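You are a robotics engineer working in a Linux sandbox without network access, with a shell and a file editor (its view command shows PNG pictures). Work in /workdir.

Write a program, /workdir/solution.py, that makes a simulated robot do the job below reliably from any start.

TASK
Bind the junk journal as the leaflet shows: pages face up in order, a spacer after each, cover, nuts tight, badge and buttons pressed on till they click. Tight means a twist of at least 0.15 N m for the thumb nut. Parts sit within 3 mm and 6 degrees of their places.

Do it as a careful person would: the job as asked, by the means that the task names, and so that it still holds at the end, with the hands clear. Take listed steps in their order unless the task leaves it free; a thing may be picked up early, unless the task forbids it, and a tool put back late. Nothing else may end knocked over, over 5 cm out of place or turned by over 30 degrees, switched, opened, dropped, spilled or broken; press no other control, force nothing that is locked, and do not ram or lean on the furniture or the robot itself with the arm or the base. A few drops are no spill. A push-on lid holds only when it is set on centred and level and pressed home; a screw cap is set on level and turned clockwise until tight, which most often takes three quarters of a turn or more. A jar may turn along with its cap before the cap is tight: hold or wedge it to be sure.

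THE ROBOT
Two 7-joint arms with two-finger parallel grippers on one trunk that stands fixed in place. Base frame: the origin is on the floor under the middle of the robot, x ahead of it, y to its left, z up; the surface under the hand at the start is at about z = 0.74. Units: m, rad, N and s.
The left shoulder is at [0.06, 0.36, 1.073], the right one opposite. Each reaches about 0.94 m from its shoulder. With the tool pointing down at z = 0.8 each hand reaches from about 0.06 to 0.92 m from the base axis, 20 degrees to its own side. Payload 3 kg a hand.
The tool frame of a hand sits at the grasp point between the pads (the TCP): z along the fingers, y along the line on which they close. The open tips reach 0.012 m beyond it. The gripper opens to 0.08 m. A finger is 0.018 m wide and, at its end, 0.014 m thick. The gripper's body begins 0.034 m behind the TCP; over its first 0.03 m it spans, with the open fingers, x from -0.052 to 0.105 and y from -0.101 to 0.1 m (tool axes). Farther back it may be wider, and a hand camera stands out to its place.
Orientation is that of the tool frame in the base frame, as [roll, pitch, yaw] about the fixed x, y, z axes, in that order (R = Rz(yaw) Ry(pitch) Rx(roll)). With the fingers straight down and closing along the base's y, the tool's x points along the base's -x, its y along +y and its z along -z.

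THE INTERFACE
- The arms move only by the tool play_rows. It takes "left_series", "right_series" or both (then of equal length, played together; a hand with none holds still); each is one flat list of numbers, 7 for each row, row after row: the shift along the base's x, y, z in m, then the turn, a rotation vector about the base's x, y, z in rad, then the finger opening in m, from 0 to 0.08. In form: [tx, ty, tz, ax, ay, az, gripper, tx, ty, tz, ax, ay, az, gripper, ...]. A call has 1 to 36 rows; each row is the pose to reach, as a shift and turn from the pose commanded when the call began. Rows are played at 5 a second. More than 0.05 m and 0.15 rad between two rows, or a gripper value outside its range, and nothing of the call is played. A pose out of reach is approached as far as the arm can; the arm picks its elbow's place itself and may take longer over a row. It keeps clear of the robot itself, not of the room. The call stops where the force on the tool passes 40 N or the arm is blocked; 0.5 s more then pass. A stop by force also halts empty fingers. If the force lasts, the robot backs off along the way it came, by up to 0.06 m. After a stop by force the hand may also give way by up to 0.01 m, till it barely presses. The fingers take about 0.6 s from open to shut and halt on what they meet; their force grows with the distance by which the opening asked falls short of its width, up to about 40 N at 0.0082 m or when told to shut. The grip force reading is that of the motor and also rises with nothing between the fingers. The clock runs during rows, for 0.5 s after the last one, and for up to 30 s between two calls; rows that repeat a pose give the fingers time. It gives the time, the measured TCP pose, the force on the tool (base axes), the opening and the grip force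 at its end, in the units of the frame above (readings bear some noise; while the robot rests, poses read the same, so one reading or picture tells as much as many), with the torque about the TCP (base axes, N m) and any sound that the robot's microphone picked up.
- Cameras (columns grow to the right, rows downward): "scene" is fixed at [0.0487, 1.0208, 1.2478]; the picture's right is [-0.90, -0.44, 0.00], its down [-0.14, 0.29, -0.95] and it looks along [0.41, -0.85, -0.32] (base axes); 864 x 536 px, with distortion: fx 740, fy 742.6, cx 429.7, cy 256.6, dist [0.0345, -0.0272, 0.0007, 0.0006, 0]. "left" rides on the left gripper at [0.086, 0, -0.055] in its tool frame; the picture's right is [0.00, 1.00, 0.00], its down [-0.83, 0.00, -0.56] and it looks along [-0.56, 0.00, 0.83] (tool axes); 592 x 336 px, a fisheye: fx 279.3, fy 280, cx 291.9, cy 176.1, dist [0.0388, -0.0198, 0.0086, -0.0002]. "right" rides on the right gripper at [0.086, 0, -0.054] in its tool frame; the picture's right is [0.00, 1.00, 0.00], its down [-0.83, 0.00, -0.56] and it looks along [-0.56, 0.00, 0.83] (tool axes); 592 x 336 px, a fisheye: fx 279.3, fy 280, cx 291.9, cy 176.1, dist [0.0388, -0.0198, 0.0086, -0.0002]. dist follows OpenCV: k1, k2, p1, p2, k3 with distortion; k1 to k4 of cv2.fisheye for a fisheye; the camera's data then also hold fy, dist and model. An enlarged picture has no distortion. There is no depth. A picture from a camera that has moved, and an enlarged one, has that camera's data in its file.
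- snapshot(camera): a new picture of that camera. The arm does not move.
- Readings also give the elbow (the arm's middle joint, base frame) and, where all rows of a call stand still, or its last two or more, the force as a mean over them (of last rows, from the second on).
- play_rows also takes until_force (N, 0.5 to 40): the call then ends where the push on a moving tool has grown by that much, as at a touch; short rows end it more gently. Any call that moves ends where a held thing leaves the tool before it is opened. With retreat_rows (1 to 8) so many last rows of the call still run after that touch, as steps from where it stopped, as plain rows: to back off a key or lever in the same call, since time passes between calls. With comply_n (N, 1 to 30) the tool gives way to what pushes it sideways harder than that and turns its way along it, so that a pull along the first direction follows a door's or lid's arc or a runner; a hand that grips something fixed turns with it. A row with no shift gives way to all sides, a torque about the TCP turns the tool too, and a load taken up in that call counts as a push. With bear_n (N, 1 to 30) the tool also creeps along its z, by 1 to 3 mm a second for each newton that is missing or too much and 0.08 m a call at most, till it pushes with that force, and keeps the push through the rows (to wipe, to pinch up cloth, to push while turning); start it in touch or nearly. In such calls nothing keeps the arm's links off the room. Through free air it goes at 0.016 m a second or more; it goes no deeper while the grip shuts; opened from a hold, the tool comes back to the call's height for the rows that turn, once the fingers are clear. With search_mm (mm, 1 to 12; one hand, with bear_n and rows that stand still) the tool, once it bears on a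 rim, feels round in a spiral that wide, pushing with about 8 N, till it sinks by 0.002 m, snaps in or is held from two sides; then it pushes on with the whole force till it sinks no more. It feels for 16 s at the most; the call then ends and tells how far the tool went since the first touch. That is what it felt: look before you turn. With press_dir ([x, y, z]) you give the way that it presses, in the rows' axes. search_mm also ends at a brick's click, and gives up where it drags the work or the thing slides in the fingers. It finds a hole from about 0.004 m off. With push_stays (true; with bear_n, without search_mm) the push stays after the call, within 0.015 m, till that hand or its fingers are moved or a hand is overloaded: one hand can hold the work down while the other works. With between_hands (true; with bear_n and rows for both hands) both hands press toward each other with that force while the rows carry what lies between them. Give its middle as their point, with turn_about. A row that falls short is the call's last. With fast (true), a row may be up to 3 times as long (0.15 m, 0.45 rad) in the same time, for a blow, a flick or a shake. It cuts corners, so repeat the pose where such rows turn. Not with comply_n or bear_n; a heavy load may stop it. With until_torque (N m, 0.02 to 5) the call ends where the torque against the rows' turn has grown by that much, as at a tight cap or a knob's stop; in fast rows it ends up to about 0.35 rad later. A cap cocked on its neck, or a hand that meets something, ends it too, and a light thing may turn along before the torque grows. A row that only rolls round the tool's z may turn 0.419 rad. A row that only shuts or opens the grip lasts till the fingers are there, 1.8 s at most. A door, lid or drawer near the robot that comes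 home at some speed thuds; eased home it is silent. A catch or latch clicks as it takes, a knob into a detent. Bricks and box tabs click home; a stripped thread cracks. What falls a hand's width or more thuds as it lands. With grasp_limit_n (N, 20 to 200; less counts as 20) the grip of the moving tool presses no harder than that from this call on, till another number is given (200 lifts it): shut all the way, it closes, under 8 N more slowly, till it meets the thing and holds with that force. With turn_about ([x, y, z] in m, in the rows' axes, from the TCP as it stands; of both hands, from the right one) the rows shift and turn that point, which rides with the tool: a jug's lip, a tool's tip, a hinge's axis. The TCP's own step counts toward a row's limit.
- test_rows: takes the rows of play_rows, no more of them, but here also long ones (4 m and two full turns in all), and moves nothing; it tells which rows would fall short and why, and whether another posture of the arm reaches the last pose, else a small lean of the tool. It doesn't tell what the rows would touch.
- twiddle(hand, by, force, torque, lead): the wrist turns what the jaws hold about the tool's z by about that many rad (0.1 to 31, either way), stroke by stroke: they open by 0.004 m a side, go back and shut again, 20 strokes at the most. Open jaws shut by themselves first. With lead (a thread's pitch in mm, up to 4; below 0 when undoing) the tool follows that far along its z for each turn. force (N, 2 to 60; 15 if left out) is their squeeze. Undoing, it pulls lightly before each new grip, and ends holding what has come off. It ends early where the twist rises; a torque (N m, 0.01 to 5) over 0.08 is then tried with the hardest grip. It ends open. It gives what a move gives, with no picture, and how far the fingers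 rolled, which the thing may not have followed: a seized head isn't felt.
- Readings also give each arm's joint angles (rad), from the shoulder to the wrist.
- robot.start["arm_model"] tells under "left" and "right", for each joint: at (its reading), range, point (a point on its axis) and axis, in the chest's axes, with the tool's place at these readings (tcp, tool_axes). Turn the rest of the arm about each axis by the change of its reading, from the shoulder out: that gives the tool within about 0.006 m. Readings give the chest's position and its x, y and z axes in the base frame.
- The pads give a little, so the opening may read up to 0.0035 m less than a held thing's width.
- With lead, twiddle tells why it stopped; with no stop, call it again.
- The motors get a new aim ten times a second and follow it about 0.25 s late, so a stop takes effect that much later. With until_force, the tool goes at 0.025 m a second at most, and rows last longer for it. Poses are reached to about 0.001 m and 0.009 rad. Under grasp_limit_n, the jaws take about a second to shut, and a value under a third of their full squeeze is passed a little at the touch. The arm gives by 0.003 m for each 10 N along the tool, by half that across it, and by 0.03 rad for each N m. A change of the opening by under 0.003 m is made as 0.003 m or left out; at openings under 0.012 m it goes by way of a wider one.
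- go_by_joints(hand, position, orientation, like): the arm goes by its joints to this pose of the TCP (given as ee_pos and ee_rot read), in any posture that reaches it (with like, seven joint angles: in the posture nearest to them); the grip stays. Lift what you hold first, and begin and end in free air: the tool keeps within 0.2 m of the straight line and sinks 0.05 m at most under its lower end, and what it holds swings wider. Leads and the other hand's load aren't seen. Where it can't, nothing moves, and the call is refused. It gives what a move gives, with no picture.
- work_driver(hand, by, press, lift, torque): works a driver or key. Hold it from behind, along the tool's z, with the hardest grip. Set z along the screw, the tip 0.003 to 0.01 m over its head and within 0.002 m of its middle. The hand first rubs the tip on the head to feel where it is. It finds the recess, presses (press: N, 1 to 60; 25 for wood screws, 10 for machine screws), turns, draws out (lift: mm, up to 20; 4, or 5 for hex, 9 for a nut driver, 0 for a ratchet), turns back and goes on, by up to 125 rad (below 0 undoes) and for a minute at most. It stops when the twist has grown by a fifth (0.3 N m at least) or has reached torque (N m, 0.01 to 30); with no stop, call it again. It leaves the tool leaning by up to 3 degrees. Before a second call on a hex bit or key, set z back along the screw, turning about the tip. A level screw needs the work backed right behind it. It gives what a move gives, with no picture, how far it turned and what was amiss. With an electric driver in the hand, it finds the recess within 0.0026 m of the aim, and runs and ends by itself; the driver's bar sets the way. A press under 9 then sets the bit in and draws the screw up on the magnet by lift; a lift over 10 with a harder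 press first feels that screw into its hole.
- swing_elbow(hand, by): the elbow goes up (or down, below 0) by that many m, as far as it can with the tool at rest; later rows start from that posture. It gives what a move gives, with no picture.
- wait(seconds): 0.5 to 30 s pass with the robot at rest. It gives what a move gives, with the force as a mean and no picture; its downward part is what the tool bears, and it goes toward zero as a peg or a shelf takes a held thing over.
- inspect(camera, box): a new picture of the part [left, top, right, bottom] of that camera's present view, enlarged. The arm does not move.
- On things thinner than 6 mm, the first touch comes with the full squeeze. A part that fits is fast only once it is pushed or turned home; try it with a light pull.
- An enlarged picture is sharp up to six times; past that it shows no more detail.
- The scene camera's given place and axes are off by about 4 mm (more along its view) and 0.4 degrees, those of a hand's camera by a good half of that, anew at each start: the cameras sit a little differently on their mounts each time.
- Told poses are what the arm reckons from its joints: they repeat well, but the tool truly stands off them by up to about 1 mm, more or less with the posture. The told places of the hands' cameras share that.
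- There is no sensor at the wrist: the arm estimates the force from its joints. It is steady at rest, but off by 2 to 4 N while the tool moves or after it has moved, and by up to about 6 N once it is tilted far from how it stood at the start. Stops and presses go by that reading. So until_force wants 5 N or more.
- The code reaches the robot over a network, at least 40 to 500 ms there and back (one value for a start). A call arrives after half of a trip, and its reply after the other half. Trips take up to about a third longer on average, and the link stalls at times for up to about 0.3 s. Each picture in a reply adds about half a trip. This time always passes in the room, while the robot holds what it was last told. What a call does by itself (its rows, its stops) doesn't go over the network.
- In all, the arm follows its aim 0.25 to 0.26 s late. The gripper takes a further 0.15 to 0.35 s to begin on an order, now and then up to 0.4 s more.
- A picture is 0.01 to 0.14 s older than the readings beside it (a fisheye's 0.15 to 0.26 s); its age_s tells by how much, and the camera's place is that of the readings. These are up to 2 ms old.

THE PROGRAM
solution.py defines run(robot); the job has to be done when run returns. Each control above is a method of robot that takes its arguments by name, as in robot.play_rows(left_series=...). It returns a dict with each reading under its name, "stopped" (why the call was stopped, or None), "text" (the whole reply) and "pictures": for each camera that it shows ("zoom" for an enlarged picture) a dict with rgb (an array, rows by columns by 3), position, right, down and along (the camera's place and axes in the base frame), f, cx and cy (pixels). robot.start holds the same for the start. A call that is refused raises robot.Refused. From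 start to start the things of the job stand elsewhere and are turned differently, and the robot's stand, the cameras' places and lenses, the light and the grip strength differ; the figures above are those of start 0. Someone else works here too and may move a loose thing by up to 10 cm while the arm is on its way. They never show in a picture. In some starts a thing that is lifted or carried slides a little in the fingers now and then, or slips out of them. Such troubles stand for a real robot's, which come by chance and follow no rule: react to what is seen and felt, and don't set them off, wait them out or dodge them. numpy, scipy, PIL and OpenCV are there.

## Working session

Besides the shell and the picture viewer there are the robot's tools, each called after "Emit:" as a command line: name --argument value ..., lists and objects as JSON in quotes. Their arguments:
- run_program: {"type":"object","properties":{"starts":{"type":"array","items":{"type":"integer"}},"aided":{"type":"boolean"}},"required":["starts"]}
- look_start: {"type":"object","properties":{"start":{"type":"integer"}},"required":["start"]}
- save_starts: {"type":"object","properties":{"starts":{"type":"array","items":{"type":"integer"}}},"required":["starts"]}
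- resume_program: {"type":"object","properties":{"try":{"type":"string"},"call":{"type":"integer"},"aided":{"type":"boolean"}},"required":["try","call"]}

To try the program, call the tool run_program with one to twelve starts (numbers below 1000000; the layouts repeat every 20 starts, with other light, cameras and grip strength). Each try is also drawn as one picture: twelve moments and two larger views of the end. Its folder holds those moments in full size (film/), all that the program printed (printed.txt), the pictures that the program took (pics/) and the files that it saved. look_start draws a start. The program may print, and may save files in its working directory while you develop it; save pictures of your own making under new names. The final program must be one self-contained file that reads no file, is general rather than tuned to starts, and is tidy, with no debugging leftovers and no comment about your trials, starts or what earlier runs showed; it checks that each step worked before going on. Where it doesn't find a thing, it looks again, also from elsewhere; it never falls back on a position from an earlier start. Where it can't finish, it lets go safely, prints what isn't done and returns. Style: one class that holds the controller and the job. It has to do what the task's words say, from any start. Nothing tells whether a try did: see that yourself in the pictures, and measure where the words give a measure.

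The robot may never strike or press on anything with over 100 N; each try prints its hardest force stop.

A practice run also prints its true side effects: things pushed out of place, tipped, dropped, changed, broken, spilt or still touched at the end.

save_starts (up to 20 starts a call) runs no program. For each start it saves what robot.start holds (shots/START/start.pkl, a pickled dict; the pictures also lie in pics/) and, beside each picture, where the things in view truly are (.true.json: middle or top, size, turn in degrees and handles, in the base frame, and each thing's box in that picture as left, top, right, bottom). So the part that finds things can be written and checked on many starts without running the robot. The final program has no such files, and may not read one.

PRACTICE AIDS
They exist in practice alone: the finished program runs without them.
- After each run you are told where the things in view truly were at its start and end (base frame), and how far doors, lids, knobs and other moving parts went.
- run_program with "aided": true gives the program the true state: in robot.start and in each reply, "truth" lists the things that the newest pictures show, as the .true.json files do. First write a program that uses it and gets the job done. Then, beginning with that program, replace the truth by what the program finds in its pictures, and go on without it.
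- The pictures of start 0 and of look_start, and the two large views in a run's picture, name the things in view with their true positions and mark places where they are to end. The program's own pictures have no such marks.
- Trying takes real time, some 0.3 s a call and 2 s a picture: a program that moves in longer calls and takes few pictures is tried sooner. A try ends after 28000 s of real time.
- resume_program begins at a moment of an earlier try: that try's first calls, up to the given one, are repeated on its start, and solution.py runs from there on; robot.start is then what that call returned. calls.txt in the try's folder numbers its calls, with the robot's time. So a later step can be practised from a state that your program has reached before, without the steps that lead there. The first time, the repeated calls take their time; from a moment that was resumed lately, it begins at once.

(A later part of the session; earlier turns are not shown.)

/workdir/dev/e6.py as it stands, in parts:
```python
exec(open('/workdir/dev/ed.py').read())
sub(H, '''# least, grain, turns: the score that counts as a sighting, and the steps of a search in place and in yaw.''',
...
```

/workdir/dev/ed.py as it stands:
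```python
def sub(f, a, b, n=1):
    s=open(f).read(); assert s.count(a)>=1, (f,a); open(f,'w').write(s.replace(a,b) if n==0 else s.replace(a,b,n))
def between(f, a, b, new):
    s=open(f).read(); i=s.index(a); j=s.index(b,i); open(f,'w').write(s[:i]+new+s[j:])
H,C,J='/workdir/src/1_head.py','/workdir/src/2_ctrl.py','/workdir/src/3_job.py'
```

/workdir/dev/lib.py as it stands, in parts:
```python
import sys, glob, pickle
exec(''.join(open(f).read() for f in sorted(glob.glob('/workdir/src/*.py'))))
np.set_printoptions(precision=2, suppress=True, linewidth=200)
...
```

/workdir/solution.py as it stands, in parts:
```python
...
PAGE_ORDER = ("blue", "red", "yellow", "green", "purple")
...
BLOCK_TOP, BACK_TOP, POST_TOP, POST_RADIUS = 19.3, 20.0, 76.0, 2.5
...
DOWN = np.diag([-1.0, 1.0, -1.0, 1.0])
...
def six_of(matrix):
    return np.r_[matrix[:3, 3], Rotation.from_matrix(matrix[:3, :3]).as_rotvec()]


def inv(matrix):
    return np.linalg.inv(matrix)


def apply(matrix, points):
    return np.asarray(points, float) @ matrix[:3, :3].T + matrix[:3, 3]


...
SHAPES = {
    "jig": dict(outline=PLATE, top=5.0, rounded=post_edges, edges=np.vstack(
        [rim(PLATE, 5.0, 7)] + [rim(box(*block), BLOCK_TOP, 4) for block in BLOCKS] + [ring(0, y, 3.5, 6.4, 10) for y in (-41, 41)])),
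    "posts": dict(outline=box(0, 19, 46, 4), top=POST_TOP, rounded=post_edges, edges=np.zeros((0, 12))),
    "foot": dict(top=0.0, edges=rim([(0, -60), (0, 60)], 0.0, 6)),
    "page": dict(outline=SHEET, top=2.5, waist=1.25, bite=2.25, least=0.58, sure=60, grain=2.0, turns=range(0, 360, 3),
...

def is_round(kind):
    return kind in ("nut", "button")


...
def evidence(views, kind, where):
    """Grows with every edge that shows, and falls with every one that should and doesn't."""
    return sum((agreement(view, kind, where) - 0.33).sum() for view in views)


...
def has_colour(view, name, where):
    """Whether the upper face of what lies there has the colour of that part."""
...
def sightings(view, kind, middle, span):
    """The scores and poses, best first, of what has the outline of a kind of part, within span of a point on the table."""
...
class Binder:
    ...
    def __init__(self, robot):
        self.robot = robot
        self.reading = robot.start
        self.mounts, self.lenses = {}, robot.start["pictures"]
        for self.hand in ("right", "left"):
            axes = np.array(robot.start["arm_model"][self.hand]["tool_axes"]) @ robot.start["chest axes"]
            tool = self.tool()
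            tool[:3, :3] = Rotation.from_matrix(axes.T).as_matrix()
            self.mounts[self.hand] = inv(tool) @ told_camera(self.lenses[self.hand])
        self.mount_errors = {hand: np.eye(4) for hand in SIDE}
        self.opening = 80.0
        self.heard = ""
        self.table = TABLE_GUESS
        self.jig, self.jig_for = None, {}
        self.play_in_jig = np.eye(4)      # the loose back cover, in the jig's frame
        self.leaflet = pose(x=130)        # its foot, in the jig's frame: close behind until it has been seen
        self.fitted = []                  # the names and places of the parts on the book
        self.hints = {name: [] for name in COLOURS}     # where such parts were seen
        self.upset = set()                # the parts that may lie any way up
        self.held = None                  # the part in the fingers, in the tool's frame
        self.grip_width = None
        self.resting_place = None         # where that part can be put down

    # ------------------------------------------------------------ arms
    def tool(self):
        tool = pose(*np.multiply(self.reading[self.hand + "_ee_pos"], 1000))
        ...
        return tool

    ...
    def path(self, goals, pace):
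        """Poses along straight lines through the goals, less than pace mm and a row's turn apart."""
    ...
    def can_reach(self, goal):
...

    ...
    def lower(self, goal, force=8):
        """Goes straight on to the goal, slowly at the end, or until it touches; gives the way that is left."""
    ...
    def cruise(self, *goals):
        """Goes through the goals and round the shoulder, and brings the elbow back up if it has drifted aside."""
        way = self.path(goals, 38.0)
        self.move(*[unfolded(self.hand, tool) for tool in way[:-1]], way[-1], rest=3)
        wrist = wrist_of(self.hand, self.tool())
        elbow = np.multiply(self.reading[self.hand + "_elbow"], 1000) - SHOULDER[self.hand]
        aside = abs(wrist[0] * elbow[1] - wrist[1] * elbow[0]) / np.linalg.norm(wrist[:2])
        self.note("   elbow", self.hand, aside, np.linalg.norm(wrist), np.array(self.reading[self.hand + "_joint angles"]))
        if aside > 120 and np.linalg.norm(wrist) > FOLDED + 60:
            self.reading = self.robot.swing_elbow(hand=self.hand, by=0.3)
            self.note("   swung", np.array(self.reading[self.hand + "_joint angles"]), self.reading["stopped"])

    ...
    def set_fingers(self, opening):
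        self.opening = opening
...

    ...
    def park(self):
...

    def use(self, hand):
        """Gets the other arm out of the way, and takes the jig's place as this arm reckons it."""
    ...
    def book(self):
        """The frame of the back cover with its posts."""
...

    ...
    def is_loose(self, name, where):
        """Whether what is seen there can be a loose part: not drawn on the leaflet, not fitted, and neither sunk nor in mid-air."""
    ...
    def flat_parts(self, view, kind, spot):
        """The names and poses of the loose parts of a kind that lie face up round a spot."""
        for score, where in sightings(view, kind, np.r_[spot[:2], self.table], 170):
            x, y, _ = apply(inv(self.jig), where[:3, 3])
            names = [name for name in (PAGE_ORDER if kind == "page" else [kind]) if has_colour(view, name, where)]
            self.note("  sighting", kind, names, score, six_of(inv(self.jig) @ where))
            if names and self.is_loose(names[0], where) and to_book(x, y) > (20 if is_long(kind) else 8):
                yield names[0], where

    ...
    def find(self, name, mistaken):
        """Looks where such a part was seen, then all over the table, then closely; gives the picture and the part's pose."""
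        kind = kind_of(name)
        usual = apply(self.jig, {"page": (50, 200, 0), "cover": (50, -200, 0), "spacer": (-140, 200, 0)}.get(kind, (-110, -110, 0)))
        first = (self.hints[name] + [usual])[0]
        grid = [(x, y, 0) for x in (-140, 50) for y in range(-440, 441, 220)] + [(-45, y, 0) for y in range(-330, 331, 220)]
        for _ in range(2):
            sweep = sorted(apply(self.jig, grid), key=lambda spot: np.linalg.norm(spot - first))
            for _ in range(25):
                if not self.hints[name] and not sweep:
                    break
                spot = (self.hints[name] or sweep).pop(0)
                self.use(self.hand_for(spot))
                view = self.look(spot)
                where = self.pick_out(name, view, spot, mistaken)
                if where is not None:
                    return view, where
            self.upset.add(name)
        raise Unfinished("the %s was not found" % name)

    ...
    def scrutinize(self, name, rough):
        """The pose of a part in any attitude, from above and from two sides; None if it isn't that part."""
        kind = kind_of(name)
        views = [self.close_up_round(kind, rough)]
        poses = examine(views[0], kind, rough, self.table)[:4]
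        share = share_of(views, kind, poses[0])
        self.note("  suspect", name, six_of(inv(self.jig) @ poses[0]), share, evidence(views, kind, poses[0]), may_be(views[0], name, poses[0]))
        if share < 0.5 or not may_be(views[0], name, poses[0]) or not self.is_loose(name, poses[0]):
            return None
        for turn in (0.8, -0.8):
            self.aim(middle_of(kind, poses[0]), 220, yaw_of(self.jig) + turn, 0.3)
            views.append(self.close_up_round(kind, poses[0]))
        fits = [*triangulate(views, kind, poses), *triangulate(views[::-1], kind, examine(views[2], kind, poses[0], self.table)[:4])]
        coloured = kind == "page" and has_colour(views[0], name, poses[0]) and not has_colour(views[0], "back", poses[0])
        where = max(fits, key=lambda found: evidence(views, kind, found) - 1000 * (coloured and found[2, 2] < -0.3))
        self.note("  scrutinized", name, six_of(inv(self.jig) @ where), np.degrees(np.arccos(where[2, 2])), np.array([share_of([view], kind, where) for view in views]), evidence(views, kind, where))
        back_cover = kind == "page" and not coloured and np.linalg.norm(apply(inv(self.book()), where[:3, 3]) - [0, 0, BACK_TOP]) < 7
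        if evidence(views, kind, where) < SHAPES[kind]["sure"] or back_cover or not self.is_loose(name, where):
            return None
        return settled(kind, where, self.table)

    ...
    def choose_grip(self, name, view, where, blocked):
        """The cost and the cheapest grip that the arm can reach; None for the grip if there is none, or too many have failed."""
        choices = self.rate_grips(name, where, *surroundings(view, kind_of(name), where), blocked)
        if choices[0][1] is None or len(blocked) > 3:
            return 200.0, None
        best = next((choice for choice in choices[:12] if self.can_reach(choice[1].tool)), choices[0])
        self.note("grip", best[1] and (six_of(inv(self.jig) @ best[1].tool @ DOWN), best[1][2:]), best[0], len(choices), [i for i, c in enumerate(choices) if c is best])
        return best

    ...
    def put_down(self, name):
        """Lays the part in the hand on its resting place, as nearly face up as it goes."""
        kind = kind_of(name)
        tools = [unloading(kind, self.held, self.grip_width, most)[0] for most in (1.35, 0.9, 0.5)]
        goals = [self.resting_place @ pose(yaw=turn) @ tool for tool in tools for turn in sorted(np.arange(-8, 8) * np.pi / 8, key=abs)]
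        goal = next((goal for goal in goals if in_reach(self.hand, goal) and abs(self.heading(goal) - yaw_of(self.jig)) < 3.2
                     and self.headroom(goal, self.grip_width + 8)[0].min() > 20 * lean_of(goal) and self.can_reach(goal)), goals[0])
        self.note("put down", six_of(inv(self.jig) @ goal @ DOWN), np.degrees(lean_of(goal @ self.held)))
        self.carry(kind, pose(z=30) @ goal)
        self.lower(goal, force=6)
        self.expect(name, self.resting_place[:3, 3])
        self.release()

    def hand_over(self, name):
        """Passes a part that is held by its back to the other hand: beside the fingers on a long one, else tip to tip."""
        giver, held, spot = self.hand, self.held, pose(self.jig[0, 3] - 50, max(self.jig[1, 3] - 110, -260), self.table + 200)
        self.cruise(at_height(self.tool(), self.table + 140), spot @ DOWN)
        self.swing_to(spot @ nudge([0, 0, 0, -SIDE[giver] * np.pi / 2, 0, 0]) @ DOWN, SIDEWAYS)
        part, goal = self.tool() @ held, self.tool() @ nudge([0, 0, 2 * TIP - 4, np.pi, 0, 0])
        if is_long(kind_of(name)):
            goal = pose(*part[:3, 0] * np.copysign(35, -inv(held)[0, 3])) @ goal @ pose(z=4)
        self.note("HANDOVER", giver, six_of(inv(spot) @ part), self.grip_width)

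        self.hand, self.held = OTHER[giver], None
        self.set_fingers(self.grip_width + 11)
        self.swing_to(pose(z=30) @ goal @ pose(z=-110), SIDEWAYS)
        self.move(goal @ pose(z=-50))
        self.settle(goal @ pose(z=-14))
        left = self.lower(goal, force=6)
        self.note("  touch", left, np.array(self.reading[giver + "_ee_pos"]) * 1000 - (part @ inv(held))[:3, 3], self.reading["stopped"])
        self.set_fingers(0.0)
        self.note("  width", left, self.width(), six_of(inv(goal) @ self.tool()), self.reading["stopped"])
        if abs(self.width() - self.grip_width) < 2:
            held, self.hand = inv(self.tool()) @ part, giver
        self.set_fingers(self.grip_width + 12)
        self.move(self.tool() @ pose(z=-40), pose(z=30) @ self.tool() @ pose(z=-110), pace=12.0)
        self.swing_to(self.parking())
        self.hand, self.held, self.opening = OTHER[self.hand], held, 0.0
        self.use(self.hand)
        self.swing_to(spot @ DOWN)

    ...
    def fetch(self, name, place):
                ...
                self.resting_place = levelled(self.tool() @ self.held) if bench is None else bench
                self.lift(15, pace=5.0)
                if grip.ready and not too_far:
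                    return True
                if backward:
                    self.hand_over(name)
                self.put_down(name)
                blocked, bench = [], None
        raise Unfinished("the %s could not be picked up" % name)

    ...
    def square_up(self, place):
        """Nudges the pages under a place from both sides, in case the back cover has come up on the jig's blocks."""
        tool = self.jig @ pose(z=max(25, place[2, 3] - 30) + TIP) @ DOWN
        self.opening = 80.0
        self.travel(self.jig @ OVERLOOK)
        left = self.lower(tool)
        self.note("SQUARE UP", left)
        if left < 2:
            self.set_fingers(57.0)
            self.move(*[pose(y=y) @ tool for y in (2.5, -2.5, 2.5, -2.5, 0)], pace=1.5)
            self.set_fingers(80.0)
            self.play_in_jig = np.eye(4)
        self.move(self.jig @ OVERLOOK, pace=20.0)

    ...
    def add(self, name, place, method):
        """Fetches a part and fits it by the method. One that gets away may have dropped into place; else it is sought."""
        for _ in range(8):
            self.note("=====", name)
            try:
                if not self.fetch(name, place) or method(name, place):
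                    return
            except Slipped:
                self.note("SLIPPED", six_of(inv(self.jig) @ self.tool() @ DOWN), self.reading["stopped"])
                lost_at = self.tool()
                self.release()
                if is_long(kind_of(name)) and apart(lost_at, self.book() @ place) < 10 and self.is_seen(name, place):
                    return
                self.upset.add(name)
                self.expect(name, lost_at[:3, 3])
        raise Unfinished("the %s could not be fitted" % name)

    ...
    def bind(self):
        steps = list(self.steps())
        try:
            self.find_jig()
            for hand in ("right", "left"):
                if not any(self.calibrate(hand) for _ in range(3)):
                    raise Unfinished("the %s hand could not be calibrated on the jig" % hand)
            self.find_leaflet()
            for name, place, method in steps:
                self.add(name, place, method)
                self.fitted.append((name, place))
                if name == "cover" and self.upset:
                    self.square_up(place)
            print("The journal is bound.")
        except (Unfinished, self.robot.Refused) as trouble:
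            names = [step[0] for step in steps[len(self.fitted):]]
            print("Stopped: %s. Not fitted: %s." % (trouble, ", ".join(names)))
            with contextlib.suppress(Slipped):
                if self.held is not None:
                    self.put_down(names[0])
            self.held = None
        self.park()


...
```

```bash
cd /workdir; cat > /tmp/e.py <<'EOF'
import sys; sys.path.insert(0,'/workdir/dev')
from ed import *
sub(J, '''        back_cover = kind == "page" and not coloured and np.linalg.norm(apply(inv(self.book()), where[:3, 3]) - [0, 0, BACK_TOP]) < 7
        if evidence(views, kind, where) < SHAPES[kind]["sure"] or back_cover or not self.is_loose(name, where):
            return None
''', '''        if kind == "page" and not coloured:
            back_cover = np.linalg.norm(apply(inv(self.book()), where[:3, 3]) - [0, 0, BACK_TOP]) < 7
            other_page = where[2, 2] > 0.7 and not any(has_colour(view, name, where) for view in views)
            if back_cover or other_page:
                return None
        if evidence(views, kind, where) < SHAPES[kind]["sure"] or not self.is_loose(name, where):
            return None
''')
sub(J, '''                self.note("SLIPPED", six_of(inv(self.jig) @ self.tool() @ DOWN), self.reading["stopped"])
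''', '''                self.note("SLIPPED", six_of(inv(self.jig) @ self.tool() @ DOWN), self.reading["stopped"])
                print("The %s got away." % title_of(name))
''')
sub(H, '''def is_round(kind):''', '''def title_of(name):
    return name + " page" if name in PAGE_ORDER else name


def is_round(kind):''')
sub(J, '"the %s was not found" % name', '"the %s was not found" % title_of(name)')
sub(J, '"the %s could not be picked up" % name', '"the %s could not be picked up" % title_of(name)')
sub(J, '"the %s could not be fitted" % name', '"the %s could not be fitted" % title_of(name)')
sub(J, '''(trouble, ", ".join(names)))
            with contextlib.suppress(Slipped):
''', '''(trouble, ", ".join(map(title_of, names))))
            with contextlib.suppress(Slipped, self.robot.Refused):
''')
sub(J, '''            self.held = None
        self.park()
''', '''            self.held = None
        with contextlib.suppress(self.robot.Refused):
            self.park()
''')
EOF
python3 /tmp/e.py
cat > dev/final.py <<'EOF'
"""Writes the final solution.py from src: strips the notes and what only they use."""
import re, glob, sys
s = ''.join(open(f).read() for f in sorted(glob.glob('/workdir/src/*.py')))
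s = ''.join(l for l in s.splitlines(True) if not l.lstrip().startswith('self.note('))
def sub(a, b):
    global s
    assert s.count(a) == 1, (a, s.count(a)); s = s.replace(a, b)
sub('''        best = next((choice for choice in choices[:12] if self.can_reach(choice[1].tool)), choices[0])
        return best
''', '''        return next((choice for choice in choices[:12] if self.can_reach(choice[1].tool)), choices[0])
''')
sub('''        left = self.lower(goal, force=6)
        self.set_fingers(0.0)''', '''        self.lower(goal, force=6)
        self.set_fingers(0.0)''')
sub('for score, where in sightings(view', 'for _, where in sightings(view')
sub('''        left = self.lower(tool)
        if left < 2:''', '''        if self.lower(tool) < 2:''')
assert 'note(' not in s
open(sys.argv[1] if len(sys.argv) > 1 else '/workdir/solution.py', 'w').write(s)
EOF
python3 dev/final.py; python3 -m py_compile solution.py; python3 -m pyflakes solution.py 2>&1 | head; wc solution.py; awk 'length>150' solution.py | wc -l; awk '{ if (length>m) m=length } END {print m}' solution.py; grep -n "#" solution.py; python3 dev/names.py solution.py
```

```text
python3.13: No module named pyflakes
 1609 10926 85216 solution.py
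0
145
15:# The range of hue (degrees), of saturation and of brightness (0 to 1) of each part's upper face.
20:TWIST = 0.3                       # N m on a nut: twice what counts as tight, as the arm feels it only roughly,
21:TWIST_PER_GRIP = 0.008            # but no more than this for each N of grip, or the pads slip
23:TIP = 12.0                        # the fingertips, beyond the tool's frame
24:SAFE = 96.0                       # height over the table at which the empty hand clears the posts
25:LOW = 40.0                        # height at which a carried part clears the racks
26:FOLDED = 305.0                    # how near the wrist may come to the shoulder
27:ROOM = 570.0                      # how far to the side of the jig the gripper may go
28:NEAR_EDGE = -215.0                # how far from the jig toward the robot a part may be slid
29:NEARBY = 150                      # how far round a part the table is checked for things in the way
35:# The length and width of the raised piece that each page has where the cover has the badge's stud.
40:SIDEWAYS = (0.0, 0.3, 0.0, 2.4, 1.5, 1.5, -1.2)     # the joints of an arm whose hand points at the other
42:# The undersides of the gripper's body, its rear box, its camera and its wrist: x from, x to, half width, z.
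50:# ---------------------------------------------------------------- poses
130:OVERLOOK = pose(z=POST_TOP + 18) @ DOWN     # the tool, in the jig's frame, when its camera checks the book
133:# ---------------------------------------------------------------- shapes
134:# Edges are rows of twelve numbers: a point, the edge's direction there, and two normals, of which
135:# one has to be turned to the camera for the edge to show.
226:# outline, top: the upper face; edges: all sharp edges; rounded: gives the outline of round features;
227:# waist: the height at which it is gripped; bite: how far the fingertips reach beyond that;
228:# least, sure: the score that counts as a sighting, and the evidence from three sides that counts as proof;
229:# grain, turns: the steps of a search in place and in yaw.
321:# ---------------------------------------------------------------- grips
323:# The tool's pose, that of the part once the pads are on it, its width there, and whether it can be fitted so.
365:            bite = 0.0      # the other hand needs the other half
374:                # The lower corner of a pitched finger reaches past the middle of the contact.
407:# ---------------------------------------------------------------- pictures
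736:        self.play_in_jig = np.eye(4)      # the loose back cover, in the jig's frame
737:        self.leaflet = pose(x=130)        # its foot, in the jig's frame: close behind until it has been seen
738:        self.fitted = []                  # the names and places of the parts on the book
739:        self.hints = {name: [] for name in COLOURS}     # where such parts were seen
740:        self.upset = set()                # the parts that may lie any way up
741:        self.held = None                  # the part in the fingers, in the tool's frame
743:        self.resting_place = None         # where that part can be put down
745:    # ------------------------------------------------------------ arms
907:    # ------------------------------------------------------------ cameras
948:    # ------------------------------------------------------------ the jig
998:        # A touch on the back cover tells how the heights that the camera gives stand to the fingertips.
1022:    # ------------------------------------------------------------ finding parts
1033:            self.swing_to(self.tool())      # the shoulder has wound itself up
1159:    # ------------------------------------------------------------ taking parts
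1240:            cost += 0.2 * np.ptp(np.cross(way, points)[:, 2]) / length      # what lies right against it doesn't show
1423:    # ------------------------------------------------------------ fitting parts
1466:            # A nut that is over the tip of its post may have caught the thread, and would lift the book.
1509:        # The fingertips pass over the button's stud.
1580:            # Turned so, the fingers pass between the nut and the badge.
unused local corners in slab
unused local step in slab
unused local holes in slab
unused local count in slab
unused local radius in flanks
unused local sight in flanks
unused local across in flanks
unused local yaws in attitudes
unused local sides in attitudes
unused local kind in off_posts
unused local opening in fingers_at
unused local rays in in_sight
unused local side in in_sight
unused local seen in edge_maps
unused local xx in edge_maps
unused local xy in edge_maps
unused local yy in edge_maps
unused local slopes in edge_maps
unused local walls in matches
unused local where in turned
unused local where in misfit
unused local kind in share_of
unused local where in share_of
unused local slack in locate
unused local shape in has_colour
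unused local middle in sightings
unused local span in sightings
unused local shape in sightings
unused local fine in sightings
unused local where in sightings
unused local middle in suspects
unused local z in suspects
unused local table in examine
unused local rotations in examine
unused local eye in examine
unused local middle in examine
unused local where in triangulate
unused local where in close_up_round
unused local jig in misfit
unused local mistaken in pick_out
unused local turns in pin_down
unused local x in headroom
unused local z in headroom
unused local crowding in free_place
unused local spot in drag
unused local tool in room
unused globals ['_', 'run']
unknown attrs set() never read {'__init__', 'bind'}
```

Emit:
run_program --starts '[808,809,810,811,812,813,814,815,816,817,818,819]' --aided false

```text
start 808: the program ran to its end; ended at 1302 s after 613 calls; force stops 0; side effects: none; picture: runs/032_start808/film.png
truly, at the start (base frame, m): blue page middle [0.606, 0.026, 0.758], turned -84.0 degrees; spacer strip middle [0.455, 0.125, 0.757], turned -90.0 degrees; red page middle [0.619, -0.333, 0.758], turned -84.0 degrees; spacer strip middle [0.455, 0.075, 0.757], turned -90.0 degrees; yellow page middle [0.628, -0.061, 0.758], turned -85.0 degrees; spacer strip middle [0.455, 0.025, 0.757], turned -90.0 degrees; green page middle [0.626, 0.112, 0.758], turned -94.0 degrees; spacer strip middle [0.455, -0.012, 0.748], turned -90.0 degrees; purple page middle [0.613, -0.513, 0.758], turned -83.0 degrees; spacer strip middle [0.455, -0.075, 0.757], turned -90.0 degrees; front cover middle [0.619, -0.424, 0.758], turned -93.0 degrees; thumb nut middle [0.488, -0.293, 0.746], turned -49.0 degrees; thumb nut middle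 [0.579, -0.619, 0.746], turned -80.0 degrees; mask badge middle [0.39, -0.271, 0.744], turned 70.0 degrees; bone button middle [0.358, -0.155, 0.744], turned 58.0 degrees; bone button middle [0.36, -0.469, 0.744], turned 66.0 degrees
truly, at the end (base frame, m): blue page middle [0.58, -0.2, 0.764], turned -90.0 degrees; spacer strip middle [0.58, -0.181, 0.765], turned -90.0 degrees; red page middle [0.58, -0.2, 0.773], turned -90.0 degrees; spacer strip middle [0.58, -0.181, 0.791], turned -90.0 degrees; yellow page middle [0.58, -0.2, 0.781], turned -90.0 degrees; spacer strip middle [0.58, -0.181, 0.774], turned -90.0 degrees; green page middle [0.58, -0.2, 0.789], turned -90.0 degrees; spacer strip middle [0.58, -0.181, 0.782], turned -90.0 degrees; purple page middle [0.581, -0.2, 0.798], turned -90.0 degrees; spacer strip middle [0.58, -0.181, 0.799], turned -90.0 degrees; front cover middle [0.581, -0.2, 0.807], turned -90.0 degrees; thumb nut middle [0.622, -0.181, 0.812], turned -129.0 degrees; thumb nut middle [0.538, -0.181, 0.812], turned -139.0 degrees; mask badge middle [0.581, -0.209, 0.81], turned -90.0 degrees; bone button middle [0.534, -0.211, 0.811], turned 108.0 degrees; bone button middle [0.628, -0.211, 0.811], turned 16.0 degrees
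The journal is bound.

start 809: the program ran to its end; ended at 1302 s after 632 calls; force stops 0; side effects: none; picture: runs/032_start809/film.png
truly, at the start (base frame, m): blue page middle [0.57, 0.175, 0.758], turned -90.0 degrees; spacer strip middle [0.405, 0.275, 0.757], turned -90.0 degrees; red page middle [0.563, -0.19, 0.758], turned -89.0 degrees; spacer strip middle [0.405, 0.225, 0.757], turned -90.0 degrees; yellow page middle [0.561, 0.091, 0.758], turned -96.0 degrees; spacer strip middle [0.405, 0.175, 0.757], turned -90.0 degrees; green page middle [0.584, 0.257, 0.758], turned -87.0 degrees; spacer strip middle [0.405, 0.125, 0.757], turned -90.0 degrees; purple page middle [0.569, -0.361, 0.758], turned -89.0 degrees; spacer strip middle [0.405, 0.075, 0.757], turned -90.0 degrees; front cover middle [0.563, -0.274, 0.758], turned -80.0 degrees; thumb nut middle [0.339, -0.09, 0.746], turned -35.0 degrees; thumb nut middle [0.402, -0.005, 0.746], turned -125.0 degrees; mask badge middle [0.435, -0.147, 0.744], turned -178.0 degrees; bone button middle [0.336, -0.254, 0.744], turned 146.0 degrees; bone button middle [0.678, -0.343, 0.744], turned 178.0 degrees
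truly, at the end (base frame, m): blue page middle [0.53, -0.051, 0.764], turned -90.0 degrees; spacer strip middle [0.53, -0.032, 0.765], turned -90.0 degrees; red page middle [0.53, -0.051, 0.773], turned -90.0 degrees; spacer strip middle [0.53, -0.031, 0.799], turned -90.0 degrees; yellow page middle [0.53, -0.05, 0.781], turned -90.0 degrees; spacer strip middle [0.53, -0.032, 0.774], turned -90.0 degrees; green page middle [0.53, -0.05, 0.789], turned -90.0 degrees; spacer strip middle [0.53, -0.031, 0.782], turned -90.0 degrees; purple page middle [0.53, -0.05, 0.798], turned -90.0 degrees; spacer strip middle [0.53, -0.031, 0.791], turned -90.0 degrees; front cover middle [0.53, -0.05, 0.807], turned -90.0 degrees; thumb nut middle [0.572, -0.031, 0.812], turned -123.0 degrees; thumb nut middle [0.488, -0.031, 0.812], turned -178.0 degrees; mask badge middle [0.53, -0.059, 0.81], turned -90.0 degrees; bone button middle [0.577, -0.061, 0.811], turned 156.0 degrees; bone button middle [0.483, -0.061, 0.811], turned -121.0 degrees
The red page got away.
The journal is bound.

start 810: the program ran to its end; ended at 1389 s after 607 calls; force stops 0; side effects: none; picture: runs/032_start810/film.png
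truly, at the start (base frame, m): blue page middle [0.56, 0.032, 0.758], turned -89.0 degrees; spacer strip middle [0.405, 0.125, 0.757], turned -90.0 degrees; red page middle [0.557, -0.335, 0.758], turned -91.0 degrees; spacer strip middle [0.405, 0.075, 0.757], turned -90.0 degrees; yellow page middle [0.558, -0.055, 0.758], turned -88.0 degrees; spacer strip middle [0.405, 0.025, 0.757], turned -90.0 degrees; green page middle [0.573, 0.111, 0.758], turned -91.0 degrees; spacer strip middle [0.405, -0.025, 0.757], turned -90.0 degrees; purple page middle [0.57, -0.515, 0.758], turned -90.0 degrees; spacer strip middle [0.405, -0.075, 0.757], turned -90.0 degrees; front cover middle [0.579, -0.428, 0.758], turned -100.0 degrees; thumb nut middle [0.445, -0.497, 0.746], turned 158.0 degrees; thumb nut middle [0.36, -0.226, 0.746], turned 143.0 degrees; mask badge middle [0.443, -0.349, 0.744], turned -46.0 degrees; bone button middle [0.551, -0.266, 0.744], turned 101.0 degrees; bone button middle [0.416, -0.603, 0.744], turned 93.0 degrees
truly, at the end (base frame, m): blue page middle [0.529, -0.201, 0.764], turned -90.0 degrees; spacer strip middle [0.53, -0.182, 0.765], turned -90.0 degrees; red page middle [0.53, -0.201, 0.773], turned -90.0 degrees; spacer strip middle [0.53, -0.181, 0.799], turned -90.0 degrees; yellow page middle [0.53, -0.2, 0.781], turned -90.0 degrees; spacer strip middle [0.53, -0.182, 0.774], turned -90.0 degrees; green page middle [0.529, -0.201, 0.789], turned -90.0 degrees; spacer strip middle [0.53, -0.182, 0.782], turned -90.0 degrees; purple page middle [0.53, -0.2, 0.798], turned -90.0 degrees; spacer strip middle [0.53, -0.182, 0.791], turned -90.0 degrees; front cover middle [0.53, -0.2, 0.807], turned -90.0 degrees; thumb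 nut middle [0.488, -0.181, 0.812], turned 105.0 degrees; thumb nut middle [0.572, -0.181, 0.812], turned 137.0 degrees; mask badge middle [0.53, -0.209, 0.81], turned -90.0 degrees; bone button middle [0.577, -0.211, 0.811], turned 142.0 degrees; bone button middle [0.483, -0.211, 0.811], turned 144.0 degrees
The journal is bound.

start 811: the program ran to its end; ended at 1422 s after 627 calls; force stops 0; side effects: none; picture: runs/032_start811/film.png
truly, at the start (base frame, m): blue page middle [0.508, 0.075, 0.758], turned -94.0 degrees; spacer strip middle [0.355, 0.175, 0.757], turned -90.0 degrees; red page middle [0.52, -0.285, 0.758], turned -90.0 degrees; spacer strip middle [0.355, 0.125, 0.757], turned -90.0 degrees; yellow page middle [0.528, -0.011, 0.758], turned -93.0 degrees; spacer strip middle [0.355, 0.075, 0.757], turned -90.0 degrees; green page middle [0.52, 0.165, 0.758], turned -88.0 degrees; spacer strip middle [0.355, 0.025, 0.757], turned -90.0 degrees; purple page middle [0.535, -0.459, 0.758], turned -98.0 degrees; spacer strip middle [0.355, -0.025, 0.757], turned -90.0 degrees; front cover middle [0.514, -0.369, 0.758], turned -82.0 degrees; thumb nut middle [0.409, -0.357, 0.746], turned 140.0 degrees; thumb nut middle [0.56, -0.586, 0.746], turned -51.0 degrees; mask badge middle [0.294, -0.448, 0.744], turned 94.0 degrees; bone button middle [0.409, -0.312, 0.744], turned 62.0 degrees; bone button middle [0.323, -0.185, 0.744], turned -47.0 degrees
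truly, at the end (base frame, m): blue page middle [0.48, -0.15, 0.764], turned -89.0 degrees; spacer strip middle [0.481, -0.131, 0.765], turned -89.0 degrees; red page middle [0.48, -0.15, 0.773], turned -89.0 degrees; spacer strip middle [0.481, -0.131, 0.799], turned -90.0 degrees; yellow page middle [0.481, -0.15, 0.781], turned -89.0 degrees; spacer strip middle [0.481, -0.131, 0.774], turned -89.0 degrees; green page middle [0.48, -0.15, 0.789], turned -89.0 degrees; spacer strip middle [0.48, -0.131, 0.782], turned -89.0 degrees; purple page middle [0.481, -0.15, 0.798], turned -90.0 degrees; spacer strip middle [0.481, -0.131, 0.791], turned -90.0 degrees; front cover middle [0.481, -0.15, 0.807], turned -90.0 degrees; thumb nut middle [0.522, -0.131, 0.812], turned 94.0 degrees; thumb nut middle [0.438, -0.131, 0.812], turned -78.0 degrees; mask badge middle [0.481, -0.159, 0.81], turned -90.0 degrees; bone button middle [0.528, -0.161, 0.811], turned 12.0 degrees; bone button middle [0.434, -0.161, 0.811], turned 3.0 degrees
The journal is bound.

start 812: the program ran to its end; ended at 1234 s after 598 calls; force stops 0; side effects: none; picture: runs/032_start812/film.png
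truly, at the start (base frame, m): blue page middle [0.557, 0.133, 0.758], turned -92.0 degrees; spacer strip middle [0.405, 0.225, 0.757], turned -90.0 degrees; red page middle [0.574, -0.231, 0.758], turned -87.0 degrees; spacer strip middle [0.405, 0.175, 0.757], turned -90.0 degrees; yellow page middle [0.581, 0.044, 0.758], turned -87.0 degrees; spacer strip middle [0.405, 0.125, 0.757], turned -90.0 degrees; green page middle [0.57, 0.215, 0.758], turned -90.0 degrees; spacer strip middle [0.405, 0.075, 0.757], turned -90.0 degrees; purple page middle [0.57, -0.415, 0.758], turned -90.0 degrees; spacer strip middle [0.405, 0.025, 0.757], turned -90.0 degrees; front cover middle [0.562, -0.328, 0.758], turned -81.0 degrees; thumb nut middle [0.347, -0.324, 0.746], turned -1.0 degrees; thumb nut middle [0.396, -0.08, 0.746], turned -117.0 degrees; mask badge middle [0.325, -0.233, 0.744], turned -174.0 degrees; bone button middle [0.651, -0.091, 0.744], turned -14.0 degrees; bone button middle [0.371, -0.276, 0.744], turned 173.0 degrees
truly, at the end (base frame, m): blue page middle [0.53, -0.1, 0.764], turned -89.0 degrees; spacer strip middle [0.53, -0.081, 0.765], turned -89.0 degrees; red page middle [0.53, -0.1, 0.773], turned -89.0 degrees; spacer strip middle [0.53, -0.081, 0.799], turned -90.0 degrees; yellow page middle [0.53, -0.1, 0.781], turned -89.0 degrees; spacer strip middle [0.53, -0.081, 0.774], turned -89.0 degrees; green page middle [0.53, -0.1, 0.789], turned -89.0 degrees; spacer strip middle [0.53, -0.081, 0.782], turned -89.0 degrees; purple page middle [0.53, -0.1, 0.798], turned -90.0 degrees; spacer strip middle [0.53, -0.081, 0.791], turned -89.0 degrees; front cover middle [0.53, -0.1, 0.807], turned -90.0 degrees; thumb nut middle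 [0.488, -0.081, 0.812], turned -140.0 degrees; thumb nut middle [0.572, -0.081, 0.812], turned -175.0 degrees; mask badge middle [0.53, -0.109, 0.81], turned -90.0 degrees; bone button middle [0.483, -0.111, 0.811], turned 5.0 degrees; bone button middle [0.577, -0.111, 0.811], turned 122.0 degrees
The journal is bound.

start 813: the program ran to its end; ended at 1370 s after 612 calls; force stops 0; side effects: none; picture: runs/032_start813/film.png
truly, at the start (base frame, m): blue page middle [0.503, 0.133, 0.758], turned -85.0 degrees; spacer strip middle [0.355, 0.225, 0.757], turned -90.0 degrees; red page middle [0.518, -0.235, 0.758], turned -80.0 degrees; spacer strip middle [0.355, 0.175, 0.757], turned -90.0 degrees; yellow page middle [0.512, 0.032, 0.758], turned -98.0 degrees; spacer strip middle [0.355, 0.125, 0.757], turned -90.0 degrees; green page middle [0.528, 0.219, 0.758], turned -95.0 degrees; spacer strip middle [0.355, 0.075, 0.757], turned -90.0 degrees; purple page middle [0.505, -0.423, 0.758], turned -90.0 degrees; spacer strip middle [0.355, 0.025, 0.757], turned -90.0 degrees; front cover middle [0.516, -0.329, 0.758], turned -93.0 degrees; thumb nut middle [0.346, -0.253, 0.746], turned 141.0 degrees; thumb nut middle [0.286, -0.169, 0.746], turned 86.0 degrees; mask badge middle [0.393, -0.421, 0.744], turned -35.0 degrees; bone button middle [0.344, -0.127, 0.744], turned 88.0 degrees; bone button middle [0.284, -0.065, 0.744], turned 110.0 degrees
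truly, at the end (base frame, m): blue page middle [0.48, -0.101, 0.764], turned -90.0 degrees; spacer strip middle [0.48, -0.082, 0.765], turned -90.0 degrees; red page middle [0.479, -0.101, 0.773], turned -90.0 degrees; spacer strip middle [0.48, -0.082, 0.799], turned -90.0 degrees; yellow page middle [0.48, -0.1, 0.781], turned -90.0 degrees; spacer strip middle [0.479, -0.082, 0.774], turned -90.0 degrees; green page middle [0.479, -0.101, 0.789], turned -90.0 degrees; spacer strip middle [0.479, -0.082, 0.782], turned -90.0 degrees; purple page middle [0.479, -0.101, 0.798], turned -90.0 degrees; spacer strip middle [0.48, -0.081, 0.791], turned -90.0 degrees; front cover middle [0.48, -0.1, 0.807], turned -90.0 degrees; thumb nut middle [0.522, -0.082, 0.812], turned 86.0 degrees; thumb nut middle [0.438, -0.082, 0.812], turned 55.0 degrees; mask badge middle [0.48, -0.109, 0.81], turned -90.0 degrees; bone button middle [0.433, -0.111, 0.811], turned 137.0 degrees; bone button middle [0.527, -0.111, 0.811], turned 59.0 degrees
The journal is bound.

start 814: the program ran to its end; ended at 1463 s after 592 calls; force stops 0; side effects: none; picture: runs/032_start814/film.png
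truly, at the start (base frame, m): blue page middle [0.554, 0.028, 0.758], turned -96.0 degrees; spacer strip middle [0.405, 0.125, 0.757], turned -90.0 degrees; red page middle [0.574, -0.328, 0.758], turned -89.0 degrees; spacer strip middle [0.405, 0.075, 0.757], turned -90.0 degrees; yellow page middle [0.563, -0.059, 0.758], turned -97.0 degrees; spacer strip middle [0.405, 0.025, 0.757], turned -90.0 degrees; green page middle [0.57, 0.115, 0.758], turned -90.0 degrees; spacer strip middle [0.405, -0.025, 0.757], turned -90.0 degrees; purple page middle [0.555, -0.519, 0.758], turned -96.0 degrees; spacer strip middle [0.405, -0.075, 0.757], turned -90.0 degrees; front cover middle [0.568, -0.432, 0.758], turned -91.0 degrees; thumb nut middle [0.437, -0.375, 0.746], turned -131.0 degrees; thumb nut middle [0.47, -0.307, 0.746], turned -136.0 degrees; mask badge middle [0.679, -0.56, 0.744], turned 11.0 degrees; bone button middle [0.435, -0.429, 0.744], turned -18.0 degrees; bone button middle [0.393, -0.252, 0.744], turned 48.0 degrees
truly, at the end (base frame, m): blue page middle [0.53, -0.2, 0.764], turned -90.0 degrees; spacer strip middle [0.53, -0.181, 0.765], turned -90.0 degrees; red page middle [0.53, -0.2, 0.773], turned -90.0 degrees; spacer strip middle [0.53, -0.181, 0.799], turned -90.0 degrees; yellow page middle [0.53, -0.2, 0.781], turned -90.0 degrees; spacer strip middle [0.53, -0.181, 0.774], turned -90.0 degrees; green page middle [0.53, -0.2, 0.789], turned -90.0 degrees; spacer strip middle [0.53, -0.181, 0.782], turned -90.0 degrees; purple page middle [0.53, -0.2, 0.798], turned -90.0 degrees; spacer strip middle [0.53, -0.181, 0.791], turned -90.0 degrees; front cover middle [0.53, -0.2, 0.807], turned -90.0 degrees; thumb nut middle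 [0.488, -0.181, 0.812], turned -157.0 degrees; thumb nut middle [0.572, -0.181, 0.812], turned -136.0 degrees; mask badge middle [0.53, -0.209, 0.81], turned -90.0 degrees; bone button middle [0.483, -0.211, 0.811], turned 32.0 degrees; bone button middle [0.577, -0.211, 0.811], turned -3.0 degrees
The journal is bound.

start 815: the program ran to its end; ended at 1395 s after 610 calls; force stops 0; side effects: none; picture: runs/032_start815/film.png
truly, at the start (base frame, m): blue page middle [0.566, 0.125, 0.758], turned -96.0 degrees; spacer strip middle [0.405, 0.225, 0.757], turned -90.0 degrees; red page middle [0.565, -0.232, 0.758], turned -89.0 degrees; spacer strip middle [0.405, 0.175, 0.757], turned -90.0 degrees; yellow page middle [0.57, 0.035, 0.758], turned -90.0 degrees; spacer strip middle [0.405, 0.125, 0.757], turned -90.0 degrees; green page middle [0.556, 0.211, 0.758], turned -91.0 degrees; spacer strip middle [0.405, 0.075, 0.757], turned -90.0 degrees; purple page middle [0.572, -0.409, 0.758], turned -82.0 degrees; spacer strip middle [0.405, 0.025, 0.757], turned -90.0 degrees; front cover middle [0.576, -0.316, 0.758], turned -88.0 degrees; thumb nut middle [0.316, -0.058, 0.746], turned 127.0 degrees; thumb nut middle [0.669, -0.134, 0.746], turned 60.0 degrees; mask badge middle [0.451, -0.207, 0.744], turned 177.0 degrees; bone button middle [0.41, -0.11, 0.744], turned 30.0 degrees; bone button middle [0.33, -0.127, 0.744], turned 126.0 degrees
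truly, at the end (base frame, m): blue page middle [0.53, -0.101, 0.764], turned -90.0 degrees; spacer strip middle [0.53, -0.081, 0.765], turned -90.0 degrees; red page middle [0.53, -0.1, 0.773], turned -90.0 degrees; spacer strip middle [0.53, -0.081, 0.799], turned -90.0 degrees; yellow page middle [0.53, -0.1, 0.781], turned -90.0 degrees; spacer strip middle [0.53, -0.081, 0.774], turned -90.0 degrees; green page middle [0.53, -0.1, 0.789], turned -90.0 degrees; spacer strip middle [0.53, -0.081, 0.782], turned -90.0 degrees; purple page middle [0.53, -0.1, 0.798], turned -90.0 degrees; spacer strip middle [0.53, -0.081, 0.791], turned -90.0 degrees; front cover middle [0.53, -0.1, 0.807], turned -90.0 degrees; thumb nut middle [0.572, -0.081, 0.812], turned 84.0 degrees; thumb nut middle [0.488, -0.081, 0.812], turned -21.0 degrees; mask badge middle [0.53, -0.109, 0.81], turned -90.0 degrees; bone button middle [0.483, -0.111, 0.811], turned 79.0 degrees; bone button middle [0.577, -0.111, 0.811], turned 77.0 degrees
The journal is bound.

start 816: the program ran to its end; ended at 1201 s after 553 calls; force stops 0; side effects: none; picture: runs/032_start816/film.png
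truly, at the start (base frame, m): blue page middle [0.57, 0.019, 0.758], turned -89.0 degrees; spacer strip middle [0.405, 0.125, 0.757], turned -90.0 degrees; red page middle [0.57, -0.335, 0.758], turned -90.0 degrees; spacer strip middle [0.405, 0.075, 0.757], turned -90.0 degrees; yellow page middle [0.574, -0.06, 0.758], turned -94.0 degrees; spacer strip middle [0.405, 0.025, 0.757], turned -90.0 degrees; green page middle [0.562, 0.107, 0.758], turned -83.0 degrees; spacer strip middle [0.405, -0.025, 0.757], turned -90.0 degrees; purple page middle [0.579, -0.508, 0.758], turned -91.0 degrees; spacer strip middle [0.405, -0.075, 0.757], turned -90.0 degrees; front cover middle [0.562, -0.422, 0.758], turned -84.0 degrees; thumb nut middle [0.366, -0.135, 0.746], turned -49.0 degrees; thumb nut middle [0.418, -0.3, 0.746], turned -66.0 degrees; mask badge middle [0.359, -0.513, 0.744], turned 149.0 degrees; bone button middle [0.348, -0.203, 0.744], turned -126.0 degrees; bone button middle [0.391, -0.236, 0.744], turned -26.0 degrees
truly, at the end (base frame, m): blue page middle [0.531, -0.201, 0.764], turned -90.0 degrees; spacer strip middle [0.531, -0.182, 0.765], turned -90.0 degrees; red page middle [0.53, -0.2, 0.773], turned -90.0 degrees; spacer strip middle [0.531, -0.181, 0.799], turned -90.0 degrees; yellow page middle [0.531, -0.2, 0.781], turned -90.0 degrees; spacer strip middle [0.53, -0.181, 0.774], turned -90.0 degrees; green page middle [0.531, -0.2, 0.789], turned -90.0 degrees; spacer strip middle [0.531, -0.181, 0.782], turned -90.0 degrees; purple page middle [0.531, -0.2, 0.798], turned -90.0 degrees; spacer strip middle [0.531, -0.181, 0.791], turned -90.0 degrees; front cover middle [0.531, -0.2, 0.807], turned -90.0 degrees; thumb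 nut middle [0.488, -0.181, 0.812], turned -63.0 degrees; thumb nut middle [0.572, -0.181, 0.812], turned -111.0 degrees; mask badge middle [0.531, -0.209, 0.81], turned -90.0 degrees; bone button middle [0.578, -0.211, 0.811], turned -177.0 degrees; bone button middle [0.484, -0.211, 0.811], turned 24.0 degrees
The journal is bound.

start 817: the program ran to its end; ended at 1522 s after 685 calls; force stops 0; side effects: none; picture: runs/032_start817/film.png
truly, at the start (base frame, m): blue page middle [0.659, 0.071, 0.758], turned -86.0 degrees; spacer strip middle [0.505, 0.175, 0.757], turned -90.0 degrees; red page middle [0.683, -0.296, 0.758], turned -92.0 degrees; spacer strip middle [0.505, 0.125, 0.757], turned -90.0 degrees; yellow page middle [0.679, -0.008, 0.758], turned -91.0 degrees; spacer strip middle [0.505, 0.075, 0.757], turned -90.0 degrees; green page middle [0.681, 0.164, 0.758], turned -91.0 degrees; spacer strip middle [0.505, 0.025, 0.757], turned -90.0 degrees; purple page middle [0.67, -0.465, 0.758], turned -90.0 degrees; spacer strip middle [0.505, -0.025, 0.757], turned -90.0 degrees; front cover middle [0.669, -0.384, 0.758], turned -85.0 degrees; thumb nut middle [0.572, -0.068, 0.746], turned 67.0 degrees; thumb nut middle [0.442, -0.375, 0.746], turned -172.0 degrees; mask badge middle [0.507, -0.509, 0.744], turned 130.0 degrees; bone button middle [0.527, -0.325, 0.744], turned 30.0 degrees; bone button middle [0.42, -0.062, 0.744], turned -158.0 degrees
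truly, at the end (base frame, m): blue page middle [0.631, -0.15, 0.764], turned -90.0 degrees; spacer strip middle [0.63, -0.131, 0.765], turned -90.0 degrees; red page middle [0.63, -0.15, 0.773], turned -91.0 degrees; spacer strip middle [0.631, -0.131, 0.799], turned -90.0 degrees; yellow page middle [0.63, -0.15, 0.781], turned -90.0 degrees; spacer strip middle [0.63, -0.131, 0.774], turned -90.0 degrees; green page middle [0.63, -0.15, 0.789], turned -90.0 degrees; spacer strip middle [0.63, -0.131, 0.782], turned -90.0 degrees; purple page middle [0.63, -0.15, 0.798], turned -90.0 degrees; spacer strip middle [0.63, -0.131, 0.791], turned -90.0 degrees; front cover middle [0.63, -0.15, 0.807], turned -90.0 degrees; thumb nut middle [0.588, -0.131, 0.812], turned 100.0 degrees; thumb nut middle [0.672, -0.131, 0.812], turned 57.0 degrees; mask badge middle [0.63, -0.159, 0.81], turned -90.0 degrees; bone button middle [0.677, -0.161, 0.811], turned -20.0 degrees; bone button middle [0.583, -0.161, 0.811], turned -108.0 degrees
The journal is bound.

start 818: the program ran to its end; ended at 1428 s after 617 calls; force stops 0; side effects: none; picture: runs/032_start818/film.png
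truly, at the start (base frame, m): blue page middle [0.755, 0.181, 0.758], turned -94.0 degrees; spacer strip middle [0.605, 0.275, 0.757], turned -90.0 degrees; red page middle [0.755, -0.187, 0.758], turned -85.0 degrees; spacer strip middle [0.605, 0.225, 0.757], turned -90.0 degrees; yellow page middle [0.778, 0.08, 0.758], turned -85.0 degrees; spacer strip middle [0.605, 0.175, 0.757], turned -90.0 degrees; green page middle [0.76, 0.272, 0.758], turned -89.0 degrees; spacer strip middle [0.605, 0.125, 0.757], turned -90.0 degrees; purple page middle [0.786, -0.361, 0.758], turned -96.0 degrees; spacer strip middle [0.605, 0.075, 0.757], turned -90.0 degrees; front cover middle [0.773, -0.27, 0.758], turned -95.0 degrees; thumb nut middle [0.518, -0.003, 0.746], turned 100.0 degrees; thumb nut middle [0.526, -0.307, 0.746], turned 38.0 degrees; mask badge middle [0.609, -0.093, 0.744], turned 80.0 degrees; bone button middle [0.808, -0.453, 0.744], turned -48.0 degrees; bone button middle [0.591, -0.032, 0.744], turned 54.0 degrees
truly, at the end (base frame, m): blue page middle [0.729, -0.051, 0.764], turned -90.0 degrees; spacer strip middle [0.73, -0.032, 0.765], turned -90.0 degrees; red page middle [0.73, -0.051, 0.773], turned -90.0 degrees; spacer strip middle [0.73, -0.031, 0.799], turned -90.0 degrees; yellow page middle [0.729, -0.05, 0.781], turned -90.0 degrees; spacer strip middle [0.729, -0.032, 0.782], turned -90.0 degrees; green page middle [0.729, -0.05, 0.789], turned -90.0 degrees; spacer strip middle [0.729, -0.032, 0.774], turned -90.0 degrees; purple page middle [0.73, -0.051, 0.798], turned -90.0 degrees; spacer strip middle [0.73, -0.032, 0.791], turned -90.0 degrees; front cover middle [0.73, -0.05, 0.807], turned -90.0 degrees; thumb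 nut middle [0.688, -0.032, 0.812], turned 84.0 degrees; thumb nut middle [0.772, -0.032, 0.812], turned -84.0 degrees; mask badge middle [0.73, -0.059, 0.81], turned -90.0 degrees; bone button middle [0.683, -0.061, 0.811], turned 63.0 degrees; bone button middle [0.777, -0.061, 0.811], turned 3.0 degrees
The journal is bound.

start 819: the program ran to its end; ended at 1675 s after 656 calls; force stops 1, the hardest at 40 N; side effects: none; picture: runs/032_start819/film.png
truly, at the start (base frame, m): blue page middle [0.668, 0.08, 0.758], turned -80.0 degrees; spacer strip middle [0.505, 0.175, 0.757], turned -90.0 degrees; red page middle [0.67, -0.283, 0.758], turned -84.0 degrees; spacer strip middle [0.505, 0.125, 0.757], turned -90.0 degrees; yellow page middle [0.675, -0.013, 0.758], turned -88.0 degrees; spacer strip middle [0.505, 0.075, 0.757], turned -90.0 degrees; green page middle [0.67, 0.168, 0.758], turned -92.0 degrees; spacer strip middle [0.505, 0.025, 0.757], turned -90.0 degrees; purple page middle [0.675, -0.469, 0.758], turned -86.0 degrees; spacer strip middle [0.505, -0.025, 0.757], turned -90.0 degrees; front cover middle [0.687, -0.373, 0.758], turned -83.0 degrees; thumb nut middle [0.757, -0.085, 0.746], turned 160.0 degrees; thumb nut middle [0.454, -0.136, 0.746], turned -122.0 degrees; mask badge middle [0.494, -0.349, 0.744], turned 77.0 degrees; bone button middle [0.45, -0.087, 0.744], turned 128.0 degrees; bone button middle [0.563, -0.304, 0.744], turned -144.0 degrees
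truly, at the end (base frame, m): blue page middle [0.63, -0.151, 0.764], turned -90.0 degrees; spacer strip middle [0.63, -0.132, 0.765], turned -90.0 degrees; red page middle [0.629, -0.151, 0.773], turned -90.0 degrees; spacer strip middle [0.63, -0.132, 0.791], turned -90.0 degrees; yellow page middle [0.63, -0.151, 0.781], turned -90.0 degrees; spacer strip middle [0.63, -0.132, 0.782], turned -90.0 degrees; green page middle [0.629, -0.151, 0.789], turned -90.0 degrees; spacer strip middle [0.63, -0.132, 0.774], turned -90.0 degrees; purple page middle [0.629, -0.151, 0.798], turned -90.0 degrees; spacer strip middle [0.63, -0.132, 0.799], turned -90.0 degrees; front cover middle [0.63, -0.15, 0.807], turned -90.0 degrees; thumb nut middle [0.588, -0.132, 0.812], turned 112.0 degrees; thumb nut middle [0.672, -0.132, 0.812], turned -149.0 degrees; mask badge middle [0.63, -0.159, 0.81], turned -91.0 degrees; bone button middle [0.583, -0.161, 0.811], turned 179.0 degrees; bone button middle [0.677, -0.161, 0.811], turned 167.0 degrees
The cover got away.
The journal is bound.
```

```bash
cd /workdir; python3 dev/final.py /tmp/final_check.py; cmp solution.py /tmp/final_check.py && echo same; cp solution.py old/solution_032.py; ls runs/032_start819 runs/032_start819/film; for s in 808 809 810 811 812 813 814 815 816 817 818 819; do echo -n "$s: "; tr '\n' '|' < runs/032_start$s/printed.txt; echo; done; grep -n -i "twiddle" runs/032_start819/calls.txt | cut -c1-260; grep -n -i -E "force|stop" runs/032_start819/calls.txt | grep -v until_force | cut -c1-260 | head -20
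```

```text
same
runs/032_start819:
calls.txt
film
film.png
pics
printed.txt
solution.py

runs/032_start819/film:
00_0s.png
01_49s.png
02_92s.png
03_154s.png
04_244s.png
05_342s.png
06_533s.png
07_700s.png
08_866s.png
09_1144s.png
10_1378s.png
11_1675s.png
808: The journal is bound.|
809: The red page got away.|The journal is bound.|
810: The journal is bound.|
811: The journal is bound.|
812: The journal is bound.|
813: The journal is bound.|
814: The journal is bound.|
815: The journal is bound.|
816: The journal is bound.|
817: The journal is bound.|
818: The journal is bound.|
819: The cover got away.|The journal is bound.|
480:480 1051.4 s twiddle
485:485 1098.1 s twiddle
490:490 1144.0 s twiddle
495:495 1196.8 s twiddle
500:500 1215.7 s twiddle
545:545 1331.8 s twiddle
550:550 1378.2 s twiddle
552:552 1419.7 s twiddle
557:557 1472.7 s twiddle
562:562 1491.7 s twiddle
```

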